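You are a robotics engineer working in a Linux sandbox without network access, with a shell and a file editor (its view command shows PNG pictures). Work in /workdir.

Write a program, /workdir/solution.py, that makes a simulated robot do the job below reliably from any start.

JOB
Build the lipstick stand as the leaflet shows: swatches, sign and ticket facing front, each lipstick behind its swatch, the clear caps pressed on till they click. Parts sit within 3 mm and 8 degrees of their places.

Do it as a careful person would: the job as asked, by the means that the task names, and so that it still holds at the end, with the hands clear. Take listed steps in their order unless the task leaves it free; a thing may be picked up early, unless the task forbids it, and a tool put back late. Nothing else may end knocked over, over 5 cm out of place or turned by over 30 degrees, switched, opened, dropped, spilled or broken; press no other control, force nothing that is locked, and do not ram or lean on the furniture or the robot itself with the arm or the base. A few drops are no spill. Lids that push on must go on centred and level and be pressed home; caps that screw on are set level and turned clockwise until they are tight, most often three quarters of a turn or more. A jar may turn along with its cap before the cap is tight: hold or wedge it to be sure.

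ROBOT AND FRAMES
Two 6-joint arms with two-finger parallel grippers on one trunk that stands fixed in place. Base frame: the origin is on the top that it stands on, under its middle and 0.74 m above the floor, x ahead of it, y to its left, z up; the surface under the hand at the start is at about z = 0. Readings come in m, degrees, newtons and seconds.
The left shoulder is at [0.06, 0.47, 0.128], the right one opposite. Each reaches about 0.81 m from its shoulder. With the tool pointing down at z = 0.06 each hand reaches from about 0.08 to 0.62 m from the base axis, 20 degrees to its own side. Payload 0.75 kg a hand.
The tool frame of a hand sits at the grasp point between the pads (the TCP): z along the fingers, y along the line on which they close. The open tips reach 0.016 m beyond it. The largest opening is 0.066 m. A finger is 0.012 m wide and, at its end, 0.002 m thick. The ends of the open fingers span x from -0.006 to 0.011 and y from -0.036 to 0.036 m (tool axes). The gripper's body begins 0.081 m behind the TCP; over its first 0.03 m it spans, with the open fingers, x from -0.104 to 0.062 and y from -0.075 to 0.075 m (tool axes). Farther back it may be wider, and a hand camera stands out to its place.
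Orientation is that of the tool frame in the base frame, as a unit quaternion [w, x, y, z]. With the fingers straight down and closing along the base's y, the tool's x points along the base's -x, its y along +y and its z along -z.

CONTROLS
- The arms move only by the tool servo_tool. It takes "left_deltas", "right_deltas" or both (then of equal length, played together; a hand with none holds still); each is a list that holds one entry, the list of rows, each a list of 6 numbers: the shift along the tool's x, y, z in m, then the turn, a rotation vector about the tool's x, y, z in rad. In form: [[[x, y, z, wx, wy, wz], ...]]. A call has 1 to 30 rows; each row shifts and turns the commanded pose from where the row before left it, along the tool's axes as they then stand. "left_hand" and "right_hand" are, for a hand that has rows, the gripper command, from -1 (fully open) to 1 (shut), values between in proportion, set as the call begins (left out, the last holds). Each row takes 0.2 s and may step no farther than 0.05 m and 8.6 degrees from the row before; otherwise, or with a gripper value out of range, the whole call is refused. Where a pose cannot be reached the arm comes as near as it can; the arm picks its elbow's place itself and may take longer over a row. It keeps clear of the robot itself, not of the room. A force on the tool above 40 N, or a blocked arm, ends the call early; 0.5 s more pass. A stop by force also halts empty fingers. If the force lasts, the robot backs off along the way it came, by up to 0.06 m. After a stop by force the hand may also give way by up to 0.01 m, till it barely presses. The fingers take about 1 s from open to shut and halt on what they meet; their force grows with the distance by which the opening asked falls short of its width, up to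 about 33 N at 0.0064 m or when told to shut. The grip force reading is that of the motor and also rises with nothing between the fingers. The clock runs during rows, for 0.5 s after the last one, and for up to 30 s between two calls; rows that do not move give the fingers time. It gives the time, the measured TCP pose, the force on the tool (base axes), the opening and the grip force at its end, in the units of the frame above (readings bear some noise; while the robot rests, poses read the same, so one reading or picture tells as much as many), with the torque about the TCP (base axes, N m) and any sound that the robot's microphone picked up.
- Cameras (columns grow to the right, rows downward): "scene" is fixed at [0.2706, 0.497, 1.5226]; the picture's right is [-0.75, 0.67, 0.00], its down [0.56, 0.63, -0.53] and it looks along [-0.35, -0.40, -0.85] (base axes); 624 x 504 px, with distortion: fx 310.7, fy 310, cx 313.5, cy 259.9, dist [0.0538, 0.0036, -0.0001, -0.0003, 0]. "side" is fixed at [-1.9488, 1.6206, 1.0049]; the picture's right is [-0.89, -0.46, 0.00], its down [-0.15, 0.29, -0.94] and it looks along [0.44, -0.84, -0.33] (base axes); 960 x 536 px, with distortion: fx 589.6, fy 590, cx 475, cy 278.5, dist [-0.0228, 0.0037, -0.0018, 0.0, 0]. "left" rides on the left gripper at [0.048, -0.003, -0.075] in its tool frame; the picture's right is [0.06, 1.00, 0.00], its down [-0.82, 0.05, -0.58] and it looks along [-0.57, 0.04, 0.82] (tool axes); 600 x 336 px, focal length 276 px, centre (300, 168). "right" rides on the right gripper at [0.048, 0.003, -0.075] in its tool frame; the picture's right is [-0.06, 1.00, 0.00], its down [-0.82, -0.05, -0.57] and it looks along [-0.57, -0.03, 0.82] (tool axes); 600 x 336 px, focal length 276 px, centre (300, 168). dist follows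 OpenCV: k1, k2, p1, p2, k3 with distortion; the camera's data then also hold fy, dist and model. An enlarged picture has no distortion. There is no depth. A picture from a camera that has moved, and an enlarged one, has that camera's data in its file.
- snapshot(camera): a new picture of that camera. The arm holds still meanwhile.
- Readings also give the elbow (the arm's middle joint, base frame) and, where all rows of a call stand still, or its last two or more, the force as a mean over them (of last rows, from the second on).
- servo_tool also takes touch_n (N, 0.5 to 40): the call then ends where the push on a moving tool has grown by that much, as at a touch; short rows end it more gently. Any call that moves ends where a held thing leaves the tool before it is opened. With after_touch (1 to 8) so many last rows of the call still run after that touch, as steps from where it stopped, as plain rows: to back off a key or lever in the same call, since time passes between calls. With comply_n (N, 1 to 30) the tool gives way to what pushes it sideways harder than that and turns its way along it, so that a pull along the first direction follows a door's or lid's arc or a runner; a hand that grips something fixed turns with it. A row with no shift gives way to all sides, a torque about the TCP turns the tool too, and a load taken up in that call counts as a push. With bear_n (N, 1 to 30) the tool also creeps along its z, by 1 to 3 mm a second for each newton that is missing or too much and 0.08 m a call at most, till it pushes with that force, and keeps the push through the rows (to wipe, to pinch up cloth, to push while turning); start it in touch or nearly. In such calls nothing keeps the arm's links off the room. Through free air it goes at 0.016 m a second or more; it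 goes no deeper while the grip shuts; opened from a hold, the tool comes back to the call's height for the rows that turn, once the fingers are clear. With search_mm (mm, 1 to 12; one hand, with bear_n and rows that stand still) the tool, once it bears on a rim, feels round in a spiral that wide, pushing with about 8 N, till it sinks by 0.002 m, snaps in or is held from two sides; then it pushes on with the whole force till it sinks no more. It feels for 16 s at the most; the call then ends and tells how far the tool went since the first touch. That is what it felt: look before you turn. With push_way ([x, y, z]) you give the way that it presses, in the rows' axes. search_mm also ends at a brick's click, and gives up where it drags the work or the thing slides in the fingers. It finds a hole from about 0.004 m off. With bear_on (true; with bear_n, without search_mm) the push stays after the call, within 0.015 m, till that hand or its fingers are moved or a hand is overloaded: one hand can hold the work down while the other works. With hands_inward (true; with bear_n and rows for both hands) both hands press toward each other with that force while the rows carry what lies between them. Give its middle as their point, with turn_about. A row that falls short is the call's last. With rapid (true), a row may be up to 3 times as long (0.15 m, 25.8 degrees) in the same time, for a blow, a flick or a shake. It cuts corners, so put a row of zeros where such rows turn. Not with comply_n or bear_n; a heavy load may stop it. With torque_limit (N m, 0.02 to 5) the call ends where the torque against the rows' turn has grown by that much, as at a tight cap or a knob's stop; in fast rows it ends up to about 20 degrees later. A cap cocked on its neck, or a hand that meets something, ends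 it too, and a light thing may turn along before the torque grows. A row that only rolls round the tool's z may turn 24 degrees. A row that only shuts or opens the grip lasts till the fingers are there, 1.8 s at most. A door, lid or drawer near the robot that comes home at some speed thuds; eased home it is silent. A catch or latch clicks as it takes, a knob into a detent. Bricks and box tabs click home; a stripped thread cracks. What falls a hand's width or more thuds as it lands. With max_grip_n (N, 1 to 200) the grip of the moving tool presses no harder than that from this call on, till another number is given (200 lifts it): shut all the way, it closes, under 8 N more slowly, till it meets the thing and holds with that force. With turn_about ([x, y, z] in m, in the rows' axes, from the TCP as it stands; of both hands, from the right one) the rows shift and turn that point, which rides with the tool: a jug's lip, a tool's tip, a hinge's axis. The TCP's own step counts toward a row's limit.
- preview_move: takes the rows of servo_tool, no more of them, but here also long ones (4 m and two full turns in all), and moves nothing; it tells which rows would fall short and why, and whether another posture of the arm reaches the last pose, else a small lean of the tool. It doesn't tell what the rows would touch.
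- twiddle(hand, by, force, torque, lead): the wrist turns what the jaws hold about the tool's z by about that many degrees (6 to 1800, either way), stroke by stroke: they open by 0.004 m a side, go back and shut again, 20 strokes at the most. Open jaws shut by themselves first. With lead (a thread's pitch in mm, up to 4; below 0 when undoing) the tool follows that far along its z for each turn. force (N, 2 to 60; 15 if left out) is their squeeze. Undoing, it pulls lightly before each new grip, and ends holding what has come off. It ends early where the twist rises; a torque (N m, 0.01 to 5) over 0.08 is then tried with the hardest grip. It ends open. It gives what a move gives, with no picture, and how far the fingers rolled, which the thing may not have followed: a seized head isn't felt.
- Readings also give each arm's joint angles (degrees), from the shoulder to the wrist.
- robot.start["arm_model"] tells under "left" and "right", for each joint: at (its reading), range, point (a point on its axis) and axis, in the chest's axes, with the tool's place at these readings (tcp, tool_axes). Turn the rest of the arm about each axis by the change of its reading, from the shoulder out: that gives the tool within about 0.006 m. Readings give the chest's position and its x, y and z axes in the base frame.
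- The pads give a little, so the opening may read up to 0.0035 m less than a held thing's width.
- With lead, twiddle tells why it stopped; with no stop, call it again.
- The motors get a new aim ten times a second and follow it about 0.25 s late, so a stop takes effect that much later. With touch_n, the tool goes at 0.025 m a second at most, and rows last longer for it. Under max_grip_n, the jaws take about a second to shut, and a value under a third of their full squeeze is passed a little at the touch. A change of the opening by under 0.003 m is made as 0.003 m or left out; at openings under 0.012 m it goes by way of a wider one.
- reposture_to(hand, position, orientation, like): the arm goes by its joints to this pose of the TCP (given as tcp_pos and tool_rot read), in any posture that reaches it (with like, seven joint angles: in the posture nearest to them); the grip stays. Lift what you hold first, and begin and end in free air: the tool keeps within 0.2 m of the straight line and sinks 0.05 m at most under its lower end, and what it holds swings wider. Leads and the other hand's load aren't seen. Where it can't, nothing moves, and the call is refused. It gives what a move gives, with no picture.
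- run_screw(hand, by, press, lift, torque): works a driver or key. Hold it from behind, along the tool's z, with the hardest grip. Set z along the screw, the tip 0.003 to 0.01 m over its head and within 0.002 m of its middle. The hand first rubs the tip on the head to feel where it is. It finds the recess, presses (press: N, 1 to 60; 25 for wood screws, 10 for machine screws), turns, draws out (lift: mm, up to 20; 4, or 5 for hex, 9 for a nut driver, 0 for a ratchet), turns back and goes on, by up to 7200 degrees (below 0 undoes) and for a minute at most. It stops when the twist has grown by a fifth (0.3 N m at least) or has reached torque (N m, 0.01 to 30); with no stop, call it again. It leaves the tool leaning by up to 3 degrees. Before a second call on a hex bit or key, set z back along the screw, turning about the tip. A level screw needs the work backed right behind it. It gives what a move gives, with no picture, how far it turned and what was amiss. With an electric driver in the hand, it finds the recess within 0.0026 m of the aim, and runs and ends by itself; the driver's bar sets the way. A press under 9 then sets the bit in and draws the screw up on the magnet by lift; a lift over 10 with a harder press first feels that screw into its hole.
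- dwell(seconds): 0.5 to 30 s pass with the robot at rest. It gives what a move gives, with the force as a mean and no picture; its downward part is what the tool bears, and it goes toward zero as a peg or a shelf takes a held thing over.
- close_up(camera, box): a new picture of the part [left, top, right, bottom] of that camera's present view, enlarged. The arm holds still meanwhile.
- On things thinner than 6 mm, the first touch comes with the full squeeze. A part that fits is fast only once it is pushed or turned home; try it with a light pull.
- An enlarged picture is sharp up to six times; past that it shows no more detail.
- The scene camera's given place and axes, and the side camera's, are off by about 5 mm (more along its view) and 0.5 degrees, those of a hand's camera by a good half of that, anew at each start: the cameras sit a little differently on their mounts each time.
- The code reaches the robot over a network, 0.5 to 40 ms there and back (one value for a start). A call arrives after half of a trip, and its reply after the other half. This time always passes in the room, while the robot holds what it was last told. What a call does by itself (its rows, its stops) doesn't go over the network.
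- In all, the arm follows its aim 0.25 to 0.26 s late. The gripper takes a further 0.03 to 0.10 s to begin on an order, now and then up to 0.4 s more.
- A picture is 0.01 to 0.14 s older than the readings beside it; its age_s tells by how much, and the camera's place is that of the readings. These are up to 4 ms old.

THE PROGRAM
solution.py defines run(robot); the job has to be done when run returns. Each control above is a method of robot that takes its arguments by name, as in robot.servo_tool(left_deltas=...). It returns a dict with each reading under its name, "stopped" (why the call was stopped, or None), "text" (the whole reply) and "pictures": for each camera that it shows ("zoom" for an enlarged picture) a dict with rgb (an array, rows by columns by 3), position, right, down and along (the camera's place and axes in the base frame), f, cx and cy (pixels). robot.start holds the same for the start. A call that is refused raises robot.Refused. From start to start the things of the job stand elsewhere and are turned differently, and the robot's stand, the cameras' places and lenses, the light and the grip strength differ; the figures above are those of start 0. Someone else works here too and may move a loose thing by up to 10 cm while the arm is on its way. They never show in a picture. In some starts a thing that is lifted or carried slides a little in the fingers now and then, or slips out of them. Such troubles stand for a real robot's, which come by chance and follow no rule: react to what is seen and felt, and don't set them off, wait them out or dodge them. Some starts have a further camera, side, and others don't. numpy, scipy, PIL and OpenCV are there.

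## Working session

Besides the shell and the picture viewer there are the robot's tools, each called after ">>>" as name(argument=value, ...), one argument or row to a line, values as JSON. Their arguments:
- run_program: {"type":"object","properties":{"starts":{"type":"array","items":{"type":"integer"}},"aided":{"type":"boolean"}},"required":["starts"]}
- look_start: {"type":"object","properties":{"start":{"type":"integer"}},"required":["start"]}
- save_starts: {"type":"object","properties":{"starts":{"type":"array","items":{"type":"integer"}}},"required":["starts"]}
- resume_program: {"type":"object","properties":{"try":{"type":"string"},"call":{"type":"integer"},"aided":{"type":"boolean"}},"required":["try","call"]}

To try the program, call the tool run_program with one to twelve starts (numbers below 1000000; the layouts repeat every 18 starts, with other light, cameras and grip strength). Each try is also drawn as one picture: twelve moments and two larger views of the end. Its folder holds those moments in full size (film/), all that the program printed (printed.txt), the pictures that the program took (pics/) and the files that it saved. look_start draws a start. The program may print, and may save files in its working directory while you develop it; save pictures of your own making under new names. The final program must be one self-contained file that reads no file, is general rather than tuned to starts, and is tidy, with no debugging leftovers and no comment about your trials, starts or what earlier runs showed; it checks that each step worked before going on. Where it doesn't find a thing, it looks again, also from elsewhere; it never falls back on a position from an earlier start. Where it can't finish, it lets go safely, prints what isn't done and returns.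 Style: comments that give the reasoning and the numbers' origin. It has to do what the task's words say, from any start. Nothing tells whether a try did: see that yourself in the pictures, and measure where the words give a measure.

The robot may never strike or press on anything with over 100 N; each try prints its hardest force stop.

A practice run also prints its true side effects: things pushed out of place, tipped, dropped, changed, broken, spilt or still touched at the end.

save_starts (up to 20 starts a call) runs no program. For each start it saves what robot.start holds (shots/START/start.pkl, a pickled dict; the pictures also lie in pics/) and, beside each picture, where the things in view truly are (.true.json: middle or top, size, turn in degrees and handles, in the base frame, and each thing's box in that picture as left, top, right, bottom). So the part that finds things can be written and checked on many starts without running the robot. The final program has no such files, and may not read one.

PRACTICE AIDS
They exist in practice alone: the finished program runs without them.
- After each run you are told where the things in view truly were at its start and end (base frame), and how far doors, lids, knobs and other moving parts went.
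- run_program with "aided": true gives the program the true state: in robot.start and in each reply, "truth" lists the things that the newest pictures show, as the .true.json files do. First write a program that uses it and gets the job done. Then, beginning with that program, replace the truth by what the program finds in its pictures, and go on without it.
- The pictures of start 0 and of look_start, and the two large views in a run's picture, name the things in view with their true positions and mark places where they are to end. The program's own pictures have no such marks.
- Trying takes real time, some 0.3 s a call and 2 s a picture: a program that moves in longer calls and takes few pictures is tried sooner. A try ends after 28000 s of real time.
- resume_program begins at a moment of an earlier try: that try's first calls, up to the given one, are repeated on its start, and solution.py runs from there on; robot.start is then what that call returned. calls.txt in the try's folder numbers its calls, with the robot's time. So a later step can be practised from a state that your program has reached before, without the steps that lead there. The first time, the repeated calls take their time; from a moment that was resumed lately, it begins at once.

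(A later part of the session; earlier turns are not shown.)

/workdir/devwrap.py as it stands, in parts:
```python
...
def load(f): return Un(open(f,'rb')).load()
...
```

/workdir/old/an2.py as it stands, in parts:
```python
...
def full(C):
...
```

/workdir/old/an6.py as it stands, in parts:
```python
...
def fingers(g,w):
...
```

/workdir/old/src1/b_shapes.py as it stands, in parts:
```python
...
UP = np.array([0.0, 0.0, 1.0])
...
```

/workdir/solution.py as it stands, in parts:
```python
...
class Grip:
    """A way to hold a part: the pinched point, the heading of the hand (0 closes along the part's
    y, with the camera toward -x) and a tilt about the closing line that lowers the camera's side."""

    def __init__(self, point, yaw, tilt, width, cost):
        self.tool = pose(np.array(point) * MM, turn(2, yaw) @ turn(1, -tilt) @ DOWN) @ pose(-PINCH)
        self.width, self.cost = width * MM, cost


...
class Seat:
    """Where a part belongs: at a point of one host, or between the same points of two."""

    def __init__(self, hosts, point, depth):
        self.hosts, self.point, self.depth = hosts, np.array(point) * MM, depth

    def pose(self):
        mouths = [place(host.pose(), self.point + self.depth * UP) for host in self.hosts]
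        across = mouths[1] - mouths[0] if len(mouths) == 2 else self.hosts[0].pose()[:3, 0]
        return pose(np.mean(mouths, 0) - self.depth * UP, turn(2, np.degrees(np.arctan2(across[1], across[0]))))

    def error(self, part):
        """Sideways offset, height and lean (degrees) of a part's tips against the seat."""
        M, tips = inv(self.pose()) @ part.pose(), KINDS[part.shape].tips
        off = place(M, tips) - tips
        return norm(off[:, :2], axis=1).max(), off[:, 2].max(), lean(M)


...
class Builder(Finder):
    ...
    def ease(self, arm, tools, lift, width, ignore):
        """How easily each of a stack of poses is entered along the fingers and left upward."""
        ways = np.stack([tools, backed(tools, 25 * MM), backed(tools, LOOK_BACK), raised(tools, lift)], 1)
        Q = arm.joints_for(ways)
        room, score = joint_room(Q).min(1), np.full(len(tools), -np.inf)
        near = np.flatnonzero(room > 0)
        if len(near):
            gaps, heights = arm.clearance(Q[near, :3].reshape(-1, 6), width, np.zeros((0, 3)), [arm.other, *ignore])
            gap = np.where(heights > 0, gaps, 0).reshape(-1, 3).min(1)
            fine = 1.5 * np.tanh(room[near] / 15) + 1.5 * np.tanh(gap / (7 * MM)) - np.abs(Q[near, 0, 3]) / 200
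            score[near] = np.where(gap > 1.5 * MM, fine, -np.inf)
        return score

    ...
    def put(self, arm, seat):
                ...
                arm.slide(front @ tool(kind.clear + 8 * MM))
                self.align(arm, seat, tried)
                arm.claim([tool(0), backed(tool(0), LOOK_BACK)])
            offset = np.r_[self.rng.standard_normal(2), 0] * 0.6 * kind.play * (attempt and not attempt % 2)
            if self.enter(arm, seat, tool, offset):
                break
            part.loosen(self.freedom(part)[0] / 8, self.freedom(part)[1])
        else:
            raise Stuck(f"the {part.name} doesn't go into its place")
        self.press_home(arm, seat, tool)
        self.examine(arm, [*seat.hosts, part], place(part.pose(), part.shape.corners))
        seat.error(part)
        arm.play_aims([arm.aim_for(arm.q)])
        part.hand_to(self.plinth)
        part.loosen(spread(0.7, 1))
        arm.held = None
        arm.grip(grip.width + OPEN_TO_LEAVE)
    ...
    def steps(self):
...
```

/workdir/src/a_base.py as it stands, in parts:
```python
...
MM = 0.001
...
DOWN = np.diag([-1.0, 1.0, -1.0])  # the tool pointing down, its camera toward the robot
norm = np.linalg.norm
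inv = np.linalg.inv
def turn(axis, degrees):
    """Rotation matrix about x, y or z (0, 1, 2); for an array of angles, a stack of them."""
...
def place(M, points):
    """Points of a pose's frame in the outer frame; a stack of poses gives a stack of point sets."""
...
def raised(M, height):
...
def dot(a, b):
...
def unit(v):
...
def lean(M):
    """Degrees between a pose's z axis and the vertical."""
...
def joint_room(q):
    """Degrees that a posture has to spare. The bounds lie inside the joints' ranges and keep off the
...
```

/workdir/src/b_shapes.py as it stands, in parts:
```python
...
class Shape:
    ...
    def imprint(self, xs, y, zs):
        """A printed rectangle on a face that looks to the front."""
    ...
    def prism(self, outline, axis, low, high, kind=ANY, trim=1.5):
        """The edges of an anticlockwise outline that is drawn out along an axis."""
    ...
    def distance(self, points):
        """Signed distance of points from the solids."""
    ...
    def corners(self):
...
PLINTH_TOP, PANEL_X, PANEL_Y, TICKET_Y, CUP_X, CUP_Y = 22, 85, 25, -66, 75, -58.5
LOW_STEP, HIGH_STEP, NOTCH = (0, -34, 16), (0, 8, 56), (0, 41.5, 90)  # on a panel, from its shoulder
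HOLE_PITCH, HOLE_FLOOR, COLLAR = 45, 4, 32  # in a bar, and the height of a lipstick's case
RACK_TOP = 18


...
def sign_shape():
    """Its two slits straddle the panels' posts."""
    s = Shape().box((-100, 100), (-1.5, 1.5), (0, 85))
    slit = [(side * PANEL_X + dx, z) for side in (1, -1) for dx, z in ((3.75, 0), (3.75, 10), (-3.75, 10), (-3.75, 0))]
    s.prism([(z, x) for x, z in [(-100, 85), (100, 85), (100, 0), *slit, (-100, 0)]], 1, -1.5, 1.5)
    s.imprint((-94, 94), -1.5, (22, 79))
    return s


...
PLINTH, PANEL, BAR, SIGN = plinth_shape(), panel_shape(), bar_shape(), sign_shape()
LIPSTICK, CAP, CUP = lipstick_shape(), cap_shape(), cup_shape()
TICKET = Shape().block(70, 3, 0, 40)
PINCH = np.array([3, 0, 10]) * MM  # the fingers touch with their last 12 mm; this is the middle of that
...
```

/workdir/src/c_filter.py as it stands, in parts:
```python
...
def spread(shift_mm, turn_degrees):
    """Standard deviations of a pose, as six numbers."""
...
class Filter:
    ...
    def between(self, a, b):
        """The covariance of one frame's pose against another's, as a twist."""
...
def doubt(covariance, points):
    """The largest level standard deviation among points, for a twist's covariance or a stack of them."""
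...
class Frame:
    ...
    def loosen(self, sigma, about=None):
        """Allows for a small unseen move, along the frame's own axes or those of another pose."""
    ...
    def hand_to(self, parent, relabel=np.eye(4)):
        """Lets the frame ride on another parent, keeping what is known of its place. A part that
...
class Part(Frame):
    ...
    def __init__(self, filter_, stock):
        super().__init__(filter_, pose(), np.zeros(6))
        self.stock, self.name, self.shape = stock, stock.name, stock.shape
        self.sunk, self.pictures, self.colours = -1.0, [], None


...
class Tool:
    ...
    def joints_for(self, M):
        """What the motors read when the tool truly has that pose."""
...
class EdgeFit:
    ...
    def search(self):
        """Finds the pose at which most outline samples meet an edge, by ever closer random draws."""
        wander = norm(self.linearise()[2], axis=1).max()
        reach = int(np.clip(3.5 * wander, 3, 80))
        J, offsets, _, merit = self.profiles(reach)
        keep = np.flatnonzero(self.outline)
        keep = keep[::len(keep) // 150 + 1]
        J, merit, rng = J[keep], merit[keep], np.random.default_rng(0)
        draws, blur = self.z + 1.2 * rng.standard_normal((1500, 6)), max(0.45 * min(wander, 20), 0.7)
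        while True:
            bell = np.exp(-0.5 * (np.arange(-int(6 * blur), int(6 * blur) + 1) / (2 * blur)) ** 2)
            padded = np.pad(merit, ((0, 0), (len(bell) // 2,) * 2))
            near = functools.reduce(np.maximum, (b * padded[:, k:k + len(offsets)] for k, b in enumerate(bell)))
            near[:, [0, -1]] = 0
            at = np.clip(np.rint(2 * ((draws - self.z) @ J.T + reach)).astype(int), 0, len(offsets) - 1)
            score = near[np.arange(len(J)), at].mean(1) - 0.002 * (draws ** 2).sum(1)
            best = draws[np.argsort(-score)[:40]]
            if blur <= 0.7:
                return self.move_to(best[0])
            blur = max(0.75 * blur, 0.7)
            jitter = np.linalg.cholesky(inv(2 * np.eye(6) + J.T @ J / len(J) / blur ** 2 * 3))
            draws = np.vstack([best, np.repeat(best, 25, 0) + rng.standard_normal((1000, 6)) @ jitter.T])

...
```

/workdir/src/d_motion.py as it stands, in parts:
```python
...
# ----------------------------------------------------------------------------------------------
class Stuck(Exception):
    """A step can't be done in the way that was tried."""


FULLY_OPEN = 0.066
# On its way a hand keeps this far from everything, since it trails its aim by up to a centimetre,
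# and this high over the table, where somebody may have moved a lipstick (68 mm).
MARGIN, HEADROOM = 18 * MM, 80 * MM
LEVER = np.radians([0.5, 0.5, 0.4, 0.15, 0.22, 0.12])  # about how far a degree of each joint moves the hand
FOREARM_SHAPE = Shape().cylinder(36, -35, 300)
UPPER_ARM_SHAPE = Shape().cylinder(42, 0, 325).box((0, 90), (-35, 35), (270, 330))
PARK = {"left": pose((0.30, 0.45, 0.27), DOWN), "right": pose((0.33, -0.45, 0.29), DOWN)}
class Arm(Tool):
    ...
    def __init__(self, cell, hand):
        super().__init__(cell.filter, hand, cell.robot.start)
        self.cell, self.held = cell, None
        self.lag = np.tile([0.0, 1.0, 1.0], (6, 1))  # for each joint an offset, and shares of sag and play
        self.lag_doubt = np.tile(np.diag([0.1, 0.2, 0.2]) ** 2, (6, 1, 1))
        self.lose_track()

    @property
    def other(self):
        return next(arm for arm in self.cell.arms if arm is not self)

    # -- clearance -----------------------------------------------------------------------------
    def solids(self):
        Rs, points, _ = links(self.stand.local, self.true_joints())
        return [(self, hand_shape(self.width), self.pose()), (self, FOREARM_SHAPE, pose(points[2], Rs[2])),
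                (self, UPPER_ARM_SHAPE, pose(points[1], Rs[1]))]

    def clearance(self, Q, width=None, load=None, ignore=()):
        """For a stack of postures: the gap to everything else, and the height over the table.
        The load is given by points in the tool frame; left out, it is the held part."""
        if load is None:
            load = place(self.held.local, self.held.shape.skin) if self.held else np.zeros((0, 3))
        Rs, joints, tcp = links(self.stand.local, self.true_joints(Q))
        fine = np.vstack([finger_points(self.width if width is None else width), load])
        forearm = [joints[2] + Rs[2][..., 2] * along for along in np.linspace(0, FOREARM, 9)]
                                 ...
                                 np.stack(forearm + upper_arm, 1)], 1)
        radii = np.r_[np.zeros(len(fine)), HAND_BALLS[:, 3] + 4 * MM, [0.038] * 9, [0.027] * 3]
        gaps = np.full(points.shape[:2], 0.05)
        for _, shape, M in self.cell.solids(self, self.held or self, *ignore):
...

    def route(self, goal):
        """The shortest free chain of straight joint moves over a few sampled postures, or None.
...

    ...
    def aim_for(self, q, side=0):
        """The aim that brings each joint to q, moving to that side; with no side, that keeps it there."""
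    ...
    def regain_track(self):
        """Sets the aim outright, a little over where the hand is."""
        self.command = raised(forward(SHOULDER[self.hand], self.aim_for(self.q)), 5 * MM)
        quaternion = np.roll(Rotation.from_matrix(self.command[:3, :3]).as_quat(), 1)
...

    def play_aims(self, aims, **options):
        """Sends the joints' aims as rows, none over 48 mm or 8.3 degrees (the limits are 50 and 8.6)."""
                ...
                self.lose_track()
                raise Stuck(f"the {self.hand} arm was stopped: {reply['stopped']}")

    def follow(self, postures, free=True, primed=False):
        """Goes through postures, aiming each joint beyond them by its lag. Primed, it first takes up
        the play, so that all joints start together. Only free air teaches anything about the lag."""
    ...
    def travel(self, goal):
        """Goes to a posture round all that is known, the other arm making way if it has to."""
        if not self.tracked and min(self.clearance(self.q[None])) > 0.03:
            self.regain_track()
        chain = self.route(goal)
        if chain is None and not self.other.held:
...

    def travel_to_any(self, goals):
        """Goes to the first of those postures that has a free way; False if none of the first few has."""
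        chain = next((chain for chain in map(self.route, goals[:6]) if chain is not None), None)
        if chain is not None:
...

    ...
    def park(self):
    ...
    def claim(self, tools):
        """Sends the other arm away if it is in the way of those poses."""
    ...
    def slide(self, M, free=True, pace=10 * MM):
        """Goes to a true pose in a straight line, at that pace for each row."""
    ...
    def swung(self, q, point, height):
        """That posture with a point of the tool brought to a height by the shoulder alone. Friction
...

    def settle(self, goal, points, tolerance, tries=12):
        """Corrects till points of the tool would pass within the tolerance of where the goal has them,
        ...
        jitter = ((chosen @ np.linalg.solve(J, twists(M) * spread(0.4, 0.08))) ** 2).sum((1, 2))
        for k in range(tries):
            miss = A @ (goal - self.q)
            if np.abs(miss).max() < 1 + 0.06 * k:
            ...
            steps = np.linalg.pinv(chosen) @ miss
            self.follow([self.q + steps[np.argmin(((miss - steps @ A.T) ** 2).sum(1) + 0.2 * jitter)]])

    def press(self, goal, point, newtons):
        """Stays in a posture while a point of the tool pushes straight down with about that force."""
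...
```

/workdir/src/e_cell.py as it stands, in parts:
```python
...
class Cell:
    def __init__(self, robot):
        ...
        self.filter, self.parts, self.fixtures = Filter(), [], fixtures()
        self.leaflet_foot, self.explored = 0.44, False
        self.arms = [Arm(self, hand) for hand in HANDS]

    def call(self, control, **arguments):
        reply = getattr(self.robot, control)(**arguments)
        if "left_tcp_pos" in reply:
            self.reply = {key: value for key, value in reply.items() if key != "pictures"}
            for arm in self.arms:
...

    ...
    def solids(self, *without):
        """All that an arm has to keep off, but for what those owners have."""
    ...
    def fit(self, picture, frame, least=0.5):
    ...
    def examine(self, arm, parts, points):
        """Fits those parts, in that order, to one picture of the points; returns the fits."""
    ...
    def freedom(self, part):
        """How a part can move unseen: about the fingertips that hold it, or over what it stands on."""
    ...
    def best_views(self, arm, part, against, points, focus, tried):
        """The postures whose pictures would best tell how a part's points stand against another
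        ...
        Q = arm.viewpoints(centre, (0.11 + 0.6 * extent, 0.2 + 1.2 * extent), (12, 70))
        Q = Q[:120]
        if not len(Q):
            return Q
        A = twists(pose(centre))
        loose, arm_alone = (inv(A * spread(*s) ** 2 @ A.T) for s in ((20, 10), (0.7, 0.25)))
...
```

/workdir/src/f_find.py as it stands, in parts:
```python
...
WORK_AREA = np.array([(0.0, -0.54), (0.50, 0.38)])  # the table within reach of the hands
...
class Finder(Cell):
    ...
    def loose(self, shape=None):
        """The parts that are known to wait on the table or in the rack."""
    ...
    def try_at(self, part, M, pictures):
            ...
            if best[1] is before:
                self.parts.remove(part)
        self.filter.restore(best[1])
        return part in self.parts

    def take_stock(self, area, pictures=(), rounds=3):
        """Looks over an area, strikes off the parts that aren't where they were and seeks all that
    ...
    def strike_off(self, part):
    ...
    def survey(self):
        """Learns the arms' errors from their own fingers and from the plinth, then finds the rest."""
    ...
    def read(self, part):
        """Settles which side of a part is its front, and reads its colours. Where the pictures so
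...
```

View /workdir/tmp/m.png

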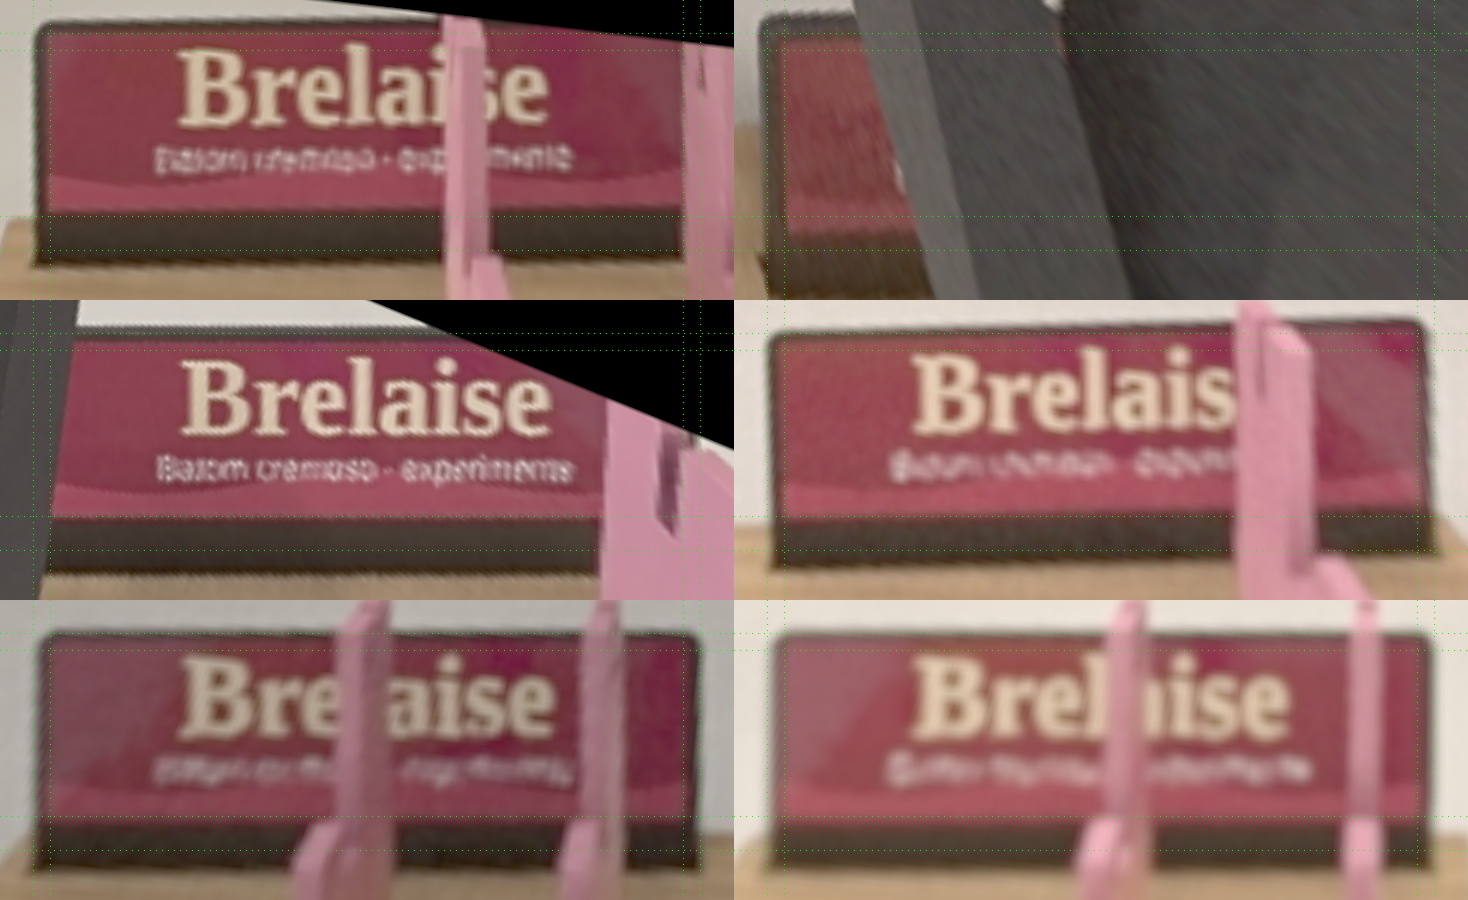

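```bash
cd /workdir && cp -r src old/src_ctx5a && python - <<'E'
s=open('src/b_shapes.py').read()
s=s.replace("s.imprint((-94, 94), -1.5, (22, 79))","s.imprint((-96, 96), -1.5, (29, 82.5))")
s=s.replace('''    s.prism([(z, x) for x, z in [(-100, 85), (100, 85), (100, 0), *slit, (-100, 0)]], 1, -1.5, 1.5)''','''    outline = [(-100, 82), (-97, 85), (97, 85), (100, 82), (100, 0), *slit, (-100, 0)]
    s.prism([(z, x) for x, z in outline], 1, -1.5, 1.5)''')
open('src/b_shapes.py','w').write(s)
s=open('src/d_motion.py').read()
old=s[s.index("        gaps = np.full(points.shape[:2], 0.05)"):s.index("    def route(self, goal):")]
new='''        gaps, lows, highs = np.full(len(Q), 0.05), points.min(1) - 0.07, points.max(1) + 0.07
        for _, shape, M in self.cell.solids(self, self.held or self, *ignore):
            corners, (low, high) = place(M, shape.corners), shape.bounds
            rows = np.flatnonzero(((corners.min(0) < highs) & (corners.max(0) > lows)).all(1))
            local = place(inv(M), points[rows])
            beyond = np.maximum(np.maximum(low - local, local - high), 0)
            row, column = np.nonzero(np.sqrt(dot(beyond, beyond)) <= np.maximum(gaps[rows, None], 0) + radii)
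            np.minimum.at(gaps, rows[row], shape.distance(local[row, column]) - radii[column])
        return gaps, (points[..., 2] - radii).min(1)

'''
s=s.replace(old,new)
s=s.replace('''class Stuck(Exception):
    """A step can't be done in the way that was tried."""
''','''class Stuck(Exception):
    """A step can't be done in the way that was tried."""


class Gone(Stuck):
    """A part isn't where it was."""

    def __init__(self, part):
        super().__init__(f"the {part.name} isn't where it was")
        self.part = part
''')
s=s.replace('''        self.cell, self.held = cell, None
''','''        self.cell, self.held, self.held_width = cell, None, 0.0
''')
s=s.replace('''    # -- clearance ---''','''    def holds(self):
        """The fingers shut further as soon as a part is out of them."""
        return self.held is not None and self.width > 0.6 * self.held_width

    # -- clearance ---''')
s=s.replace('''                raise Stuck(f"the {self.hand} arm was stopped: {reply['stopped']}")
''','''                raise Stuck(f"the {self.hand} arm was stopped: {reply['stopped']}")
            if self.held and not self.holds():
                raise Stuck(f"the {self.held.name} slipped out of the fingers")
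''')
s=s.replace('''        chain = next((chain for chain in map(self.route, goals[:6]) if chain is not None), None)''','''        self.regain_track()
        chain = next((chain for chain in map(self.route, goals[:6]) if chain is not None), None)''')
s=s.replace('''        if not self.tracked and min(self.clearance(self.q[None])) > 0.03:
            self.regain_track()
        chain = self.route(goal)''','''        self.regain_track()
        chain = self.route(goal)''')
s=s.replace('''        """Sets the aim outright, a little over where the hand is."""
''','''        """Sets the aim outright, a little over where the hand is, once that is in free air."""
        if self.tracked or self.cell.explored and min(self.clearance(self.q[None])) < 0.02:
            return
''')
open('src/d_motion.py','w').write(s)
s=open('src/e_cell.py').read()
s=s.replace('''        self.leaflet_foot, self.explored = 0.44, False
''','''        self.leaflet_foot, self.explored, self.clicks = 0.44, False, 0
''')
s=s.replace('''        reply = getattr(self.robot, control)(**arguments)
''','''        reply = getattr(self.robot, control)(**arguments)
        self.clicks += "click" in reply["text"].lower()
''')
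s=s.replace('''        Q = Q[:120]
''','''        Q = np.vstack([Q[:120], arm.q])
''').replace('''        if not len(Q):
            return Q
        A = twists''','''        A = twists''')
open('src/e_cell.py','w').write(s)
s=open('src/c_filter.py').read()
s=s.replace('''        draws, blur = self.z + 1.2 * rng.standard_normal((1500, 6)), max(0.45 * min(wander, 20), 0.7)''','''        draws = self.z + rng.standard_normal((1500, 6)) * np.linspace(0, 1, 1500)[:, None] ** 0.5 * 1.6
        blur = max(0.45 * min(wander, 20), 0.7)''')
open('src/c_filter.py','w').write(s)
E
cat > src/g_job.py <<'E'
# ----------------------------------------------------------------------------------------------
# How each kind of part is held and seated
# ----------------------------------------------------------------------------------------------
class Grip:
    """A way to hold a part: the pinched point, the heading of the hand (0 closes along the part's
    y, with the camera toward -x) and a tilt about the closing line that lowers the camera's side."""

    def __init__(self, point, yaw, tilt, width, cost):
        self.tool = pose(np.array(point) * MM, turn(2, yaw) @ turn(1, -tilt) @ DOWN) @ pose(-PINCH)
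        self.width, self.cost = width * MM, cost


def grips(points, yaws, tilts, width, best_tilt=0, cost=0.0):
    return [Grip(point, yaw, tilt, width, cost + abs(tilt - best_tilt) / 60 + 0.1 * k)
            for k, point in enumerate(points) for yaw in yaws for tilt in tilts]


class Kind:
    """In millimetres: tips are the points that enter the seat first, gates the heights over the seat
    at which they can catch on a rim, and play how far they may be off. Forces press the part home."""

    def __init__(self, grips_, tips, gates, play, round_=False, squeeze=200, forces=(3,)):
        self.grips, self.tips, self.squeeze, self.forces = grips_, np.array(tips, float) * MM, squeeze, forces
        self.gates, self.clear, self.play = np.array(gates) * MM, gates[0] * MM, play * MM
        self.spins = pose(R=turn(2, np.arange(0, 360, 15) if round_ else np.zeros(1)))


STEEP, BOTH_ENDS, FOOT = range(-45, 46, 15), [(-PANEL_X, 0, 0), (PANEL_X, 0, 0)], [(0, 0, 0)]
KINDS = {
    PANEL: Kind(grips([(0, 42, 101)], (0, 180), STEEP, 26) + grips([(0, 49, 101)], (90, -90), STEEP, 6, cost=0.2),
                [(0, -40, -14), (0, 40, -14)], [14], 0.45),
    BAR: Kind(grips([(0, 0, 10)], (0, 180), range(-30, 31, 10), 38), BOTH_ENDS, [14.5], 0.85),
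    SIGN: Kind(grips([(0, 0, 75)], (0, 180), STEEP, 3), BOTH_ENDS, [30, 20, 10], 0.7),
    LIPSTICK: Kind(grips([(0, 0, 24)], (0,), range(10, 71, 10), 20, 30), FOOT, [16 - HOLE_FLOOR], 1.0, round_=True),
    CAP: Kind(grips([(0, 0, 30)], (0,), range(0, 71, 10), 21, 20), FOOT, [68 - COLLAR, 48 - COLLAR], 0.5,
              round_=True, forces=(4, 8, 12, 16, 20, 24, 28, 32)),
    TICKET: Kind(grips([(0, 0, 31)], (0, 180), STEEP, 3), [(-35, 0, 0), (35, 0, 0)], [TICKET_DEPTH], 0.7),
    CUP: Kind(grips([(0, 0, 31)], (0,), range(0, 61, 10), 35.6, 20), FOOT, [CUP_DEPTH], 1.0, round_=True),
}
CHAMFER = 0.8 * MM  # every mouth has one, and it draws a part in from that much farther off


class Seat:
    """Where a part belongs: at a point of one host, or between the same points of two."""

    def __init__(self, name, shape, hosts, point, fits=lambda part: True):
        self.name, self.shape, self.hosts, self.point, self.fits = name, shape, hosts, np.array(point) * MM, fits
        self.kind, self.part = KINDS[shape], None

    def pose(self):
        depth = self.kind.gates[-1] * UP  # a host that leans has to be met at its mouth
        mouths = [place(host.pose(), self.point + depth) for host in self.hosts]
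        across = mouths[1] - mouths[0] if len(mouths) == 2 else self.hosts[0].pose()[:3, 0]
        return pose(np.mean(mouths, 0) - depth, turn(2, np.degrees(np.arctan2(across[1], across[0]))))

    def error(self, part):
        """Sideways offset, height and lean (degrees) of a part's tips against the seat."""
        M = inv(self.pose()) @ part.pose()
        off = place(M, self.kind.tips) - self.kind.tips
        return norm(off[:, :2], axis=1).max(), off[:, 2].max(), lean(M)

    def holds(self, part):
        """The job allows 3 mm and 8 degrees."""
        return all(np.less(self.error(part), (3 * MM, 2.5 * MM, 7)))


# ----------------------------------------------------------------------------------------------
# Taking a part and seating it
# ----------------------------------------------------------------------------------------------
LOOK_BACK = 60 * MM  # this far back along the fingers, the camera sees the whole part above their tips
OPEN_TO_TAKE, OPEN_TO_LEAVE, LIFT = 18 * MM, 10 * MM, 35 * MM


def backed(M, distance):
    return M @ pose(-distance * UP)


class Handler(Finder):
    # -- choosing a grip -----------------------------------------------------------------------
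    def ease(self, arm, tools, lift, width, ignore):
        """How easily each of a stack of poses is entered along the fingers and left upward."""
        ways = np.stack([tools, backed(tools, 25 * MM), backed(tools, LOOK_BACK), raised(tools, lift)], 1)
        Q = arm.joints_for(ways)
        room, score = joint_room(Q).min(1), np.full(len(tools), -np.inf)
        near = np.flatnonzero(room > 0)
        if len(near):
            gaps, heights = arm.clearance(Q[near, :3].reshape(-1, 6), width, np.zeros((0, 3)), [arm.other, *ignore])
            gap = np.where(heights > 0, gaps, 0).reshape(-1, 3).min(1)
            fine = 1.5 * np.tanh(room[near] / 15) + 1.5 * np.tanh(gap / (7 * MM)) - np.abs(Q[near, 0, 3]) / 200
            score[near] = np.where(gap > 1.5 * MM, fine, -np.inf)
        return score

    def choose(self, parts, seat):
        """The part, the arm, the grip and the part's spin that are easiest both where it is and at its seat."""
        kind, best = seat.kind, (-np.inf, None)
        for arm, grip in itertools.product(self.arms, kind.grips):
            put = self.ease(arm, seat.pose() @ kind.spins @ grip.tool, kind.clear + 15 * MM,
                            grip.width + OPEN_TO_LEAVE, parts).max()
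            for part in parts if put > -np.inf else ():
                take = self.ease(arm, part.pose() @ kind.spins @ grip.tool, LIFT, grip.width + OPEN_TO_TAKE, [])
                score = take.max() + put - grip.cost - 0.5 * self.failures.count((part, grip))
                if score > best[0]:
                    best = (score, (part, arm, grip, kind.spins[take.argmax()]))
        if best[1] is None:
            raise Stuck(f"no hand can take a {parts[0].name} to its place")
        return best[1]

    # -- taking --------------------------------------------------------------------------------
    def confirm(self, arm, part):
        """Measures a part with that hand's camera."""
        if not self.examine(arm, [part], place(part.pose(), part.shape.corners))[0].passed:
            raise Gone(part)

    def take(self, part, arm, grip, spin):
        kind, tips = KINDS[part.shape], PINCH + np.outer((-0.5, 0.5), (0, grip.width, 0))
        part.hand_to(part.parent, spin)

        def tool():
            return part.pose() @ grip.tool

        arm.claim([tool(), backed(tool(), LOOK_BACK), raised(tool(), LIFT)])
        arm.grip(grip.width + OPEN_TO_TAKE)
        arm.travel(arm.joints_for(backed(tool(), LOOK_BACK)))
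        self.confirm(arm, part)
        arm.slide(backed(tool(), 25 * MM))
        arm.settle(arm.joints_for(backed(tool(), 25 * MM)), tips, 1.5 * MM)
        self.confirm(arm, part)
        arm.slide(tool(), pace=6 * MM)
        arm.settle(arm.joints_for(tool()), tips, 0.7 * MM)
        arm.grip(0, max_grip_n=kind.squeeze)
        if not max(-4.5 * MM, -0.7 * grip.width) < arm.width - grip.width < 2 * MM:  # the pads give 3.5 mm
            raise Gone(part)
        part.taken_from = part.pose()
        part.hand_to(arm)
        part.loosen(spread((0.7, 1, 0.7), 1.2), arm.pose() @ pose(PINCH))
        arm.held, arm.held_width, part.sunk = part, arm.width, -1.0
        arm.slide(raised(arm.pose(), LIFT), free=False, pace=6 * MM)

    def let_go(self, arm, parent):
        """Takes the push off, opens and backs away along the fingers."""
        part, arm.held = arm.held, None
        arm.play_aims([arm.aim_for(arm.q)])
        part.hand_to(parent)
        part.loosen(spread(0.7, 1))
        arm.grip(arm.held_width + OPEN_TO_LEAVE + MM)
        arm.slide(backed(arm.pose(), LOOK_BACK))

    # -- seating -------------------------------------------------------------------------------
    def inspect(self, arm, seat, part):
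        """Fits a part and its hosts to a picture of that hand; True if the part was made out."""
        *hosts, fit = self.examine(arm, [*seat.hosts, part], place(part.pose(), part.shape.corners))
        return fit.passed

    def align(self, arm, seat, tried, least):
        """Looks from the holding hand, then at least so often from the other, till part and seat are
        known against each other to a third of what the mouth takes."""
        part, kind = arm.held, seat.kind
        self.inspect(arm, seat, part)
        for looks in range(3):
            ends = np.split(place(part.pose(), kind.tips), len(seat.hosts))
            doubts = [doubt(self.filter.between(part, host), end) for host, end in zip(seat.hosts, ends)]
            if looks >= least and max(doubts) < (kind.play + CHAMFER) / 3.5:
                break
            host, end = seat.hosts[np.argmax(doubts)], ends[np.argmax(doubts)]
            focus = np.vstack([end + 35 * MM * UP, end - 20 * MM * UP])
            focus = np.vstack([focus + step for step in 20 * MM * np.vstack([np.eye(3)[:2], -np.eye(3)[:2]])])
            if not arm.other.travel_to_any(self.best_views(arm.other, part, host, end, focus, tried)):
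                break
            tried.append(arm.other.camera.pose()[:3, 3])
            self.examine(arm.other, [host, part], focus)

    def peck(self, arm, mouth, free):
        """Dips the tips from just over a pose to just under it; False if they land on a rim there."""
        kind = KINDS[arm.held.shape]
        tips = place(arm.held.local, kind.tips)
        tip = tips.mean(0)
        level = place(mouth, tip)[2]
        hover = arm.swung(arm.joints_for(mouth), tip, level + 3 * MM)
        arm.slide(arm.pose(hover), free, pace=4 * MM)
        arm.settle(hover, tips, 0.5 * kind.play, free)
        for dip in (3.5 * MM, 6 * MM):
            arm.follow(np.linspace(arm.q, arm.swung(arm.q, tip, level - dip), 4)[1:], free=False)
            if place(arm.pose(), tip)[2] < level - 2.2 * MM:
                return True
        arm.follow([arm.swung(arm.q, tip, level + 5 * MM)], free=False, primed=True)
        return False

    def enter(self, arm, tool):
        """Passes the gates one by one; after a miss it tries a little to either side."""
        kind = KINDS[arm.held.shape]
        for gate in kind.gates:
            aside = unit(np.r_[self.rng.standard_normal(2), 0]) * (kind.play + CHAMFER) * 0.7
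            if not any(self.peck(arm, pose(side * aside) @ tool(gate), gate == kind.clear) for side in (0, 1, -1)):
                return False
        return True

    def press_home(self, arm, seat, tool):
        """True once the part is down, or a cap has clicked."""
        part, clicks = arm.held, self.clicks
        arm.slide(tool(-MM), free=False, pace=2.5 * MM)
        goal = arm.q
        for newtons in seat.kind.forces:
            if part.shape is CAP and self.clicks > clicks:
                break
            arm.press(goal, part.local[:3, 3], newtons)
        if part.shape is CAP:
            return self.clicks > clicks
        self.inspect(arm, seat, part)
        return seat.error(part)[1] < 2.5 * MM

    def put(self, arm, seat):
        part, kind = arm.held, seat.kind
        spin = kind.spins[self.ease(arm, seat.pose() @ kind.spins @ inv(part.local), kind.clear + 15 * MM,
                                    arm.width + OPEN_TO_LEAVE, [part]).argmax()]

        def tool(height):
            return raised(seat.pose(), height) @ spin @ inv(part.local)

        if arm.other.width < FULLY_OPEN - 3 * MM:
            arm.other.grip(FULLY_OPEN)
        front = pose(-12 * MM * seat.pose()[:3, 1] * (part.shape is BAR))  # lets the camera see the pegs
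        arm.claim([tool(0), tool(kind.clear + 20 * MM)])
        arm.travel(arm.joints_for(front @ tool(kind.clear + 20 * MM)))
        tried = []
        for attempt in range(4):
            arm.slide(front @ tool(kind.clear + 8 * MM))
            self.align(arm, seat, tried, min(attempt, 1))
            arm.claim([tool(0), backed(tool(0), LOOK_BACK)])
            if self.enter(arm, tool) and self.press_home(arm, seat, tool):
                self.let_go(arm, self.plinth)
                self.inspect(arm, seat, part)
                return
            self.lift_clear(arm, seat)
            sigma, about = self.freedom(part)
            part.loosen(sigma / 3, about)
        raise Stuck(f"the {part.name} doesn't go into its place")

    def lift_clear(self, arm, seat):
        rise = seat.kind.clear + 8 * MM - seat.error(arm.held)[1]
        arm.slide(raised(arm.pose(), np.clip(rise, 5 * MM, 60 * MM)), free=False, pace=5 * MM)


# ----------------------------------------------------------------------------------------------
# The job
# ----------------------------------------------------------------------------------------------
class Builder(Handler):
    def __init__(self, robot):
        super().__init__(robot)
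        self.failures, self.done = [], []

    def colours(self, shape):
        """All known parts of a shape, with their colours read."""
        parts = [part for part in self.parts if part.shape is shape]
        for part in parts:
            if part.colours is None:
                self.read(part)
        return parts

    def ranked(self, shape, paler):
        """A test for the paler, or the darker, of the two bars or cups."""
        def fits(part):
            return part is (max if paler else min)(self.colours(shape), key=lambda one: one.colours.mean())
        return fits

    def matching(self, swatches, number):
        """A test for the lipstick that goes with one of the swatches. Light and shade change the
        brightness more than the hue, and all six are matched together."""
        def fits(part):
            sticks = self.colours(LIPSTICK)
            gap = swatches[:, None] - np.array([stick.colours[0] for stick in sticks])
            rows, columns = linear_sum_assignment(gap.var(-1) + 0.15 * gap.mean(-1) ** 2)
            return (number, sticks.index(part)) in zip(rows, columns)
        return fits

    def seats(self):
        """The leaflet's steps. The back row comes before the front row, which would be in its way."""
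        plinth, names = [self.plinth], ("left", "middle", "right")
        for side in (1, -1):
            yield Seat(f"{names[side + 1]} panel", PANEL, plinth, (side * PANEL_X, PANEL_Y, PLINTH_TOP))
        panels = [seat.part for seat in self.done[1::-1]]
        yield Seat("pale bar", BAR, panels, LOW_STEP, self.ranked(BAR, True))
        yield Seat("dark bar", BAR, panels, HIGH_STEP, self.ranked(BAR, False))
        bars = [seat.part for seat in self.done[3:1:-1]]
        yield Seat("sign", SIGN, panels, NOTCH)
        swatches = np.vstack([bar.colours for bar in bars])
        holes = list(itertools.product(zip(("back", "front"), bars), zip(names, (-HOLE_PITCH, 0, HOLE_PITCH))))
        for k, ((row, bar), (name, x)) in enumerate(holes):
            yield Seat(f"{row} {name} lipstick", LIPSTICK, [bar], (x, 0, HOLE_FLOOR), self.matching(swatches, k))
        for seat in self.done[-6:]:
            yield Seat(f"cap of the {seat.name}", CAP, [seat.part], (0, 0, COLLAR))
        yield Seat("ticket", TICKET, plinth, (0, TICKET_Y, PLINTH_TOP - TICKET_DEPTH))
        for name, side in (("white cup", -1), ("grey cup", 1)):
            yield Seat(name, CUP, plinth, (side * CUP_X, CUP_Y, PLINTH_TOP - CUP_DEPTH), self.ranked(CUP, side < 0))

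    def seek(self, part):
        """Looks for a part round its last place; somebody may have moved it by 0.1 m, or it fell."""
        around = part.pose()[:2, 3] + np.array([[-0.13], [0.13]])
        if part in self.parts:
            self.strike_off(part)
        self.take_stock(np.clip(around, *WORK_AREA))

    def fill(self, seat):
        """One try at a seat, going on from wherever the last one ended."""
        arm = next((arm for arm in self.arms if arm.held), None)
        if arm is None:
            if any(part.shape is seat.shape for part in self.missing) and (seat.shape is not CAP or not self.loose(CAP)):
                self.take_stock(WORK_AREA)
            self.colours(seat.shape)
            parts = [seat.part] if seat.part else list(filter(seat.fits, self.loose(seat.shape)))
            if not parts:
                raise Stuck(f"the {seat.name} is nowhere to be seen")
            part, arm, grip, spin = self.choose(parts, seat)
            self.failures.append((part, grip))
            self.take(part, arm, grip, spin)
            seat.part = part
        self.put(arm, seat)
        if not seat.holds(seat.part):
            raise Stuck(f"the {seat.name} doesn't sit right")

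    def recover(self, seat, trouble):
        """Gets the hands into free air and finds out where things are now."""
        lost = trouble.part if isinstance(trouble, Gone) else None
        for arm in self.arms:
            if arm.holds():
                arm.slide(raised(arm.pose(), 25 * MM), free=False, pace=5 * MM)
            elif arm.held:
                lost = arm.held
                self.let_go(arm, None)
            elif min(arm.clearance(arm.q[None])) < MARGIN:
                arm.grip(max(arm.width, 30 * MM))
                arm.slide(backed(arm.pose(), 40 * MM), free=False)
        if lost is not None:
            seat.part = None if lost is seat.part else seat.part
            self.seek(lost)

    def carry_out(self, seat):
        for tries_left in range(5, -1, -1):
            try:
                self.fill(seat)
                self.done.append(seat)
                return
            except Stuck as trouble:
                print(f"{seat.name}: {trouble}")
                if not tries_left:
                    raise
                self.recover(seat, trouble)

    def withdraw(self):
        """Sets down what a hand still holds, where it was taken from, and parks both arms."""
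        for arm in self.arms:
            if arm.holds():
                tool = arm.held.taken_from @ inv(arm.held.local)
                arm.travel(arm.joints_for(raised(tool, LIFT)))
                arm.slide(tool, free=False, pace=4 * MM)
            if arm.held:
                self.let_go(arm, None)
        for arm in self.arms:
            arm.park()


def run(robot):
    builder, doing = Builder(robot), "finding the parts"
    try:
        builder.survey()
        for seat in builder.seats():
            doing = seat.name
            builder.carry_out(seat)
        print("The stand is built.")
    except Stuck as trouble:
        print(f"Not done: {doing} ({trouble}), nor the leaflet's steps after it.")
    try:
        builder.withdraw()
    except Stuck as trouble:
        print(f"The arms could not withdraw: {trouble}")
E
python - <<'E'
import os; os.chdir('/workdir')
s=open('src/b_shapes.py').read()
s=s.replace("(0, 8, 56), (0, 41.5, 90)  # on a panel, from its shoulder","(0, 8, 56), (0, 41.5, 80)  # where parts rest on a panel")
s=s.replace("RACK_TOP = 18\n","TICKET_DEPTH, CUP_DEPTH, RACK_TOP = 10, 5, 18\n")
open('src/b_shapes.py','w').write(s)
s=open('src/d_motion.py').read()
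s=s.replace("def settle(self, goal, points, tolerance, tries=12):","def settle(self, goal, points, tolerance, free=True):").replace("        for k in range(tries):\n            miss = A","        for k in range(12 if free else 3):\n            miss = A")
s=s.replace("** 2).sum(1) + 0.2 * jitter)]])","** 2).sum(1) + 0.2 * jitter)]], free)")
open('src/d_motion.py','w').write(s)
s=open('src/c_filter.py').read()
s=s.replace("self.sunk, self.pictures, self.colours = -1.0, [], None","self.sunk, self.pictures, self.colours, self.taken_from = -1.0, [], None, None")
open('src/c_filter.py','w').write(s)
s=open('src/f_find.py').read()
s=s.replace('''        self.parts.remove(part)
        self.missing.append(part)
''','''        self.parts.remove(part)
        self.missing.append(part)
        part.colours = None
''')
open('src/f_find.py','w').write(s)
E
grep -n "sound\|microphone" -i -r runs/0*/printed.txt | head -5; python - <<'E'
import pickle
st=pickle.load(open('/workdir/shots/0/start.pkl','rb')); print(st.keys())
E
```

```text
dict_keys(['stopped', 'text', 'clock', 'left_tcp_pos', 'left_tool_rot', 'left_contact_force', 'left_wrist_torque', 'left_width', 'left_grip_force', 'left_joint angles', 'left_elbow', 'right_tcp_pos', 'right_tool_rot', 'right_contact_force', 'right_wrist_torque', 'right_width', 'right_grip_force', 'right_joint angles', 'right_elbow', 'chest position', 'chest axes', 'pictures', 'arm_model'])
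```

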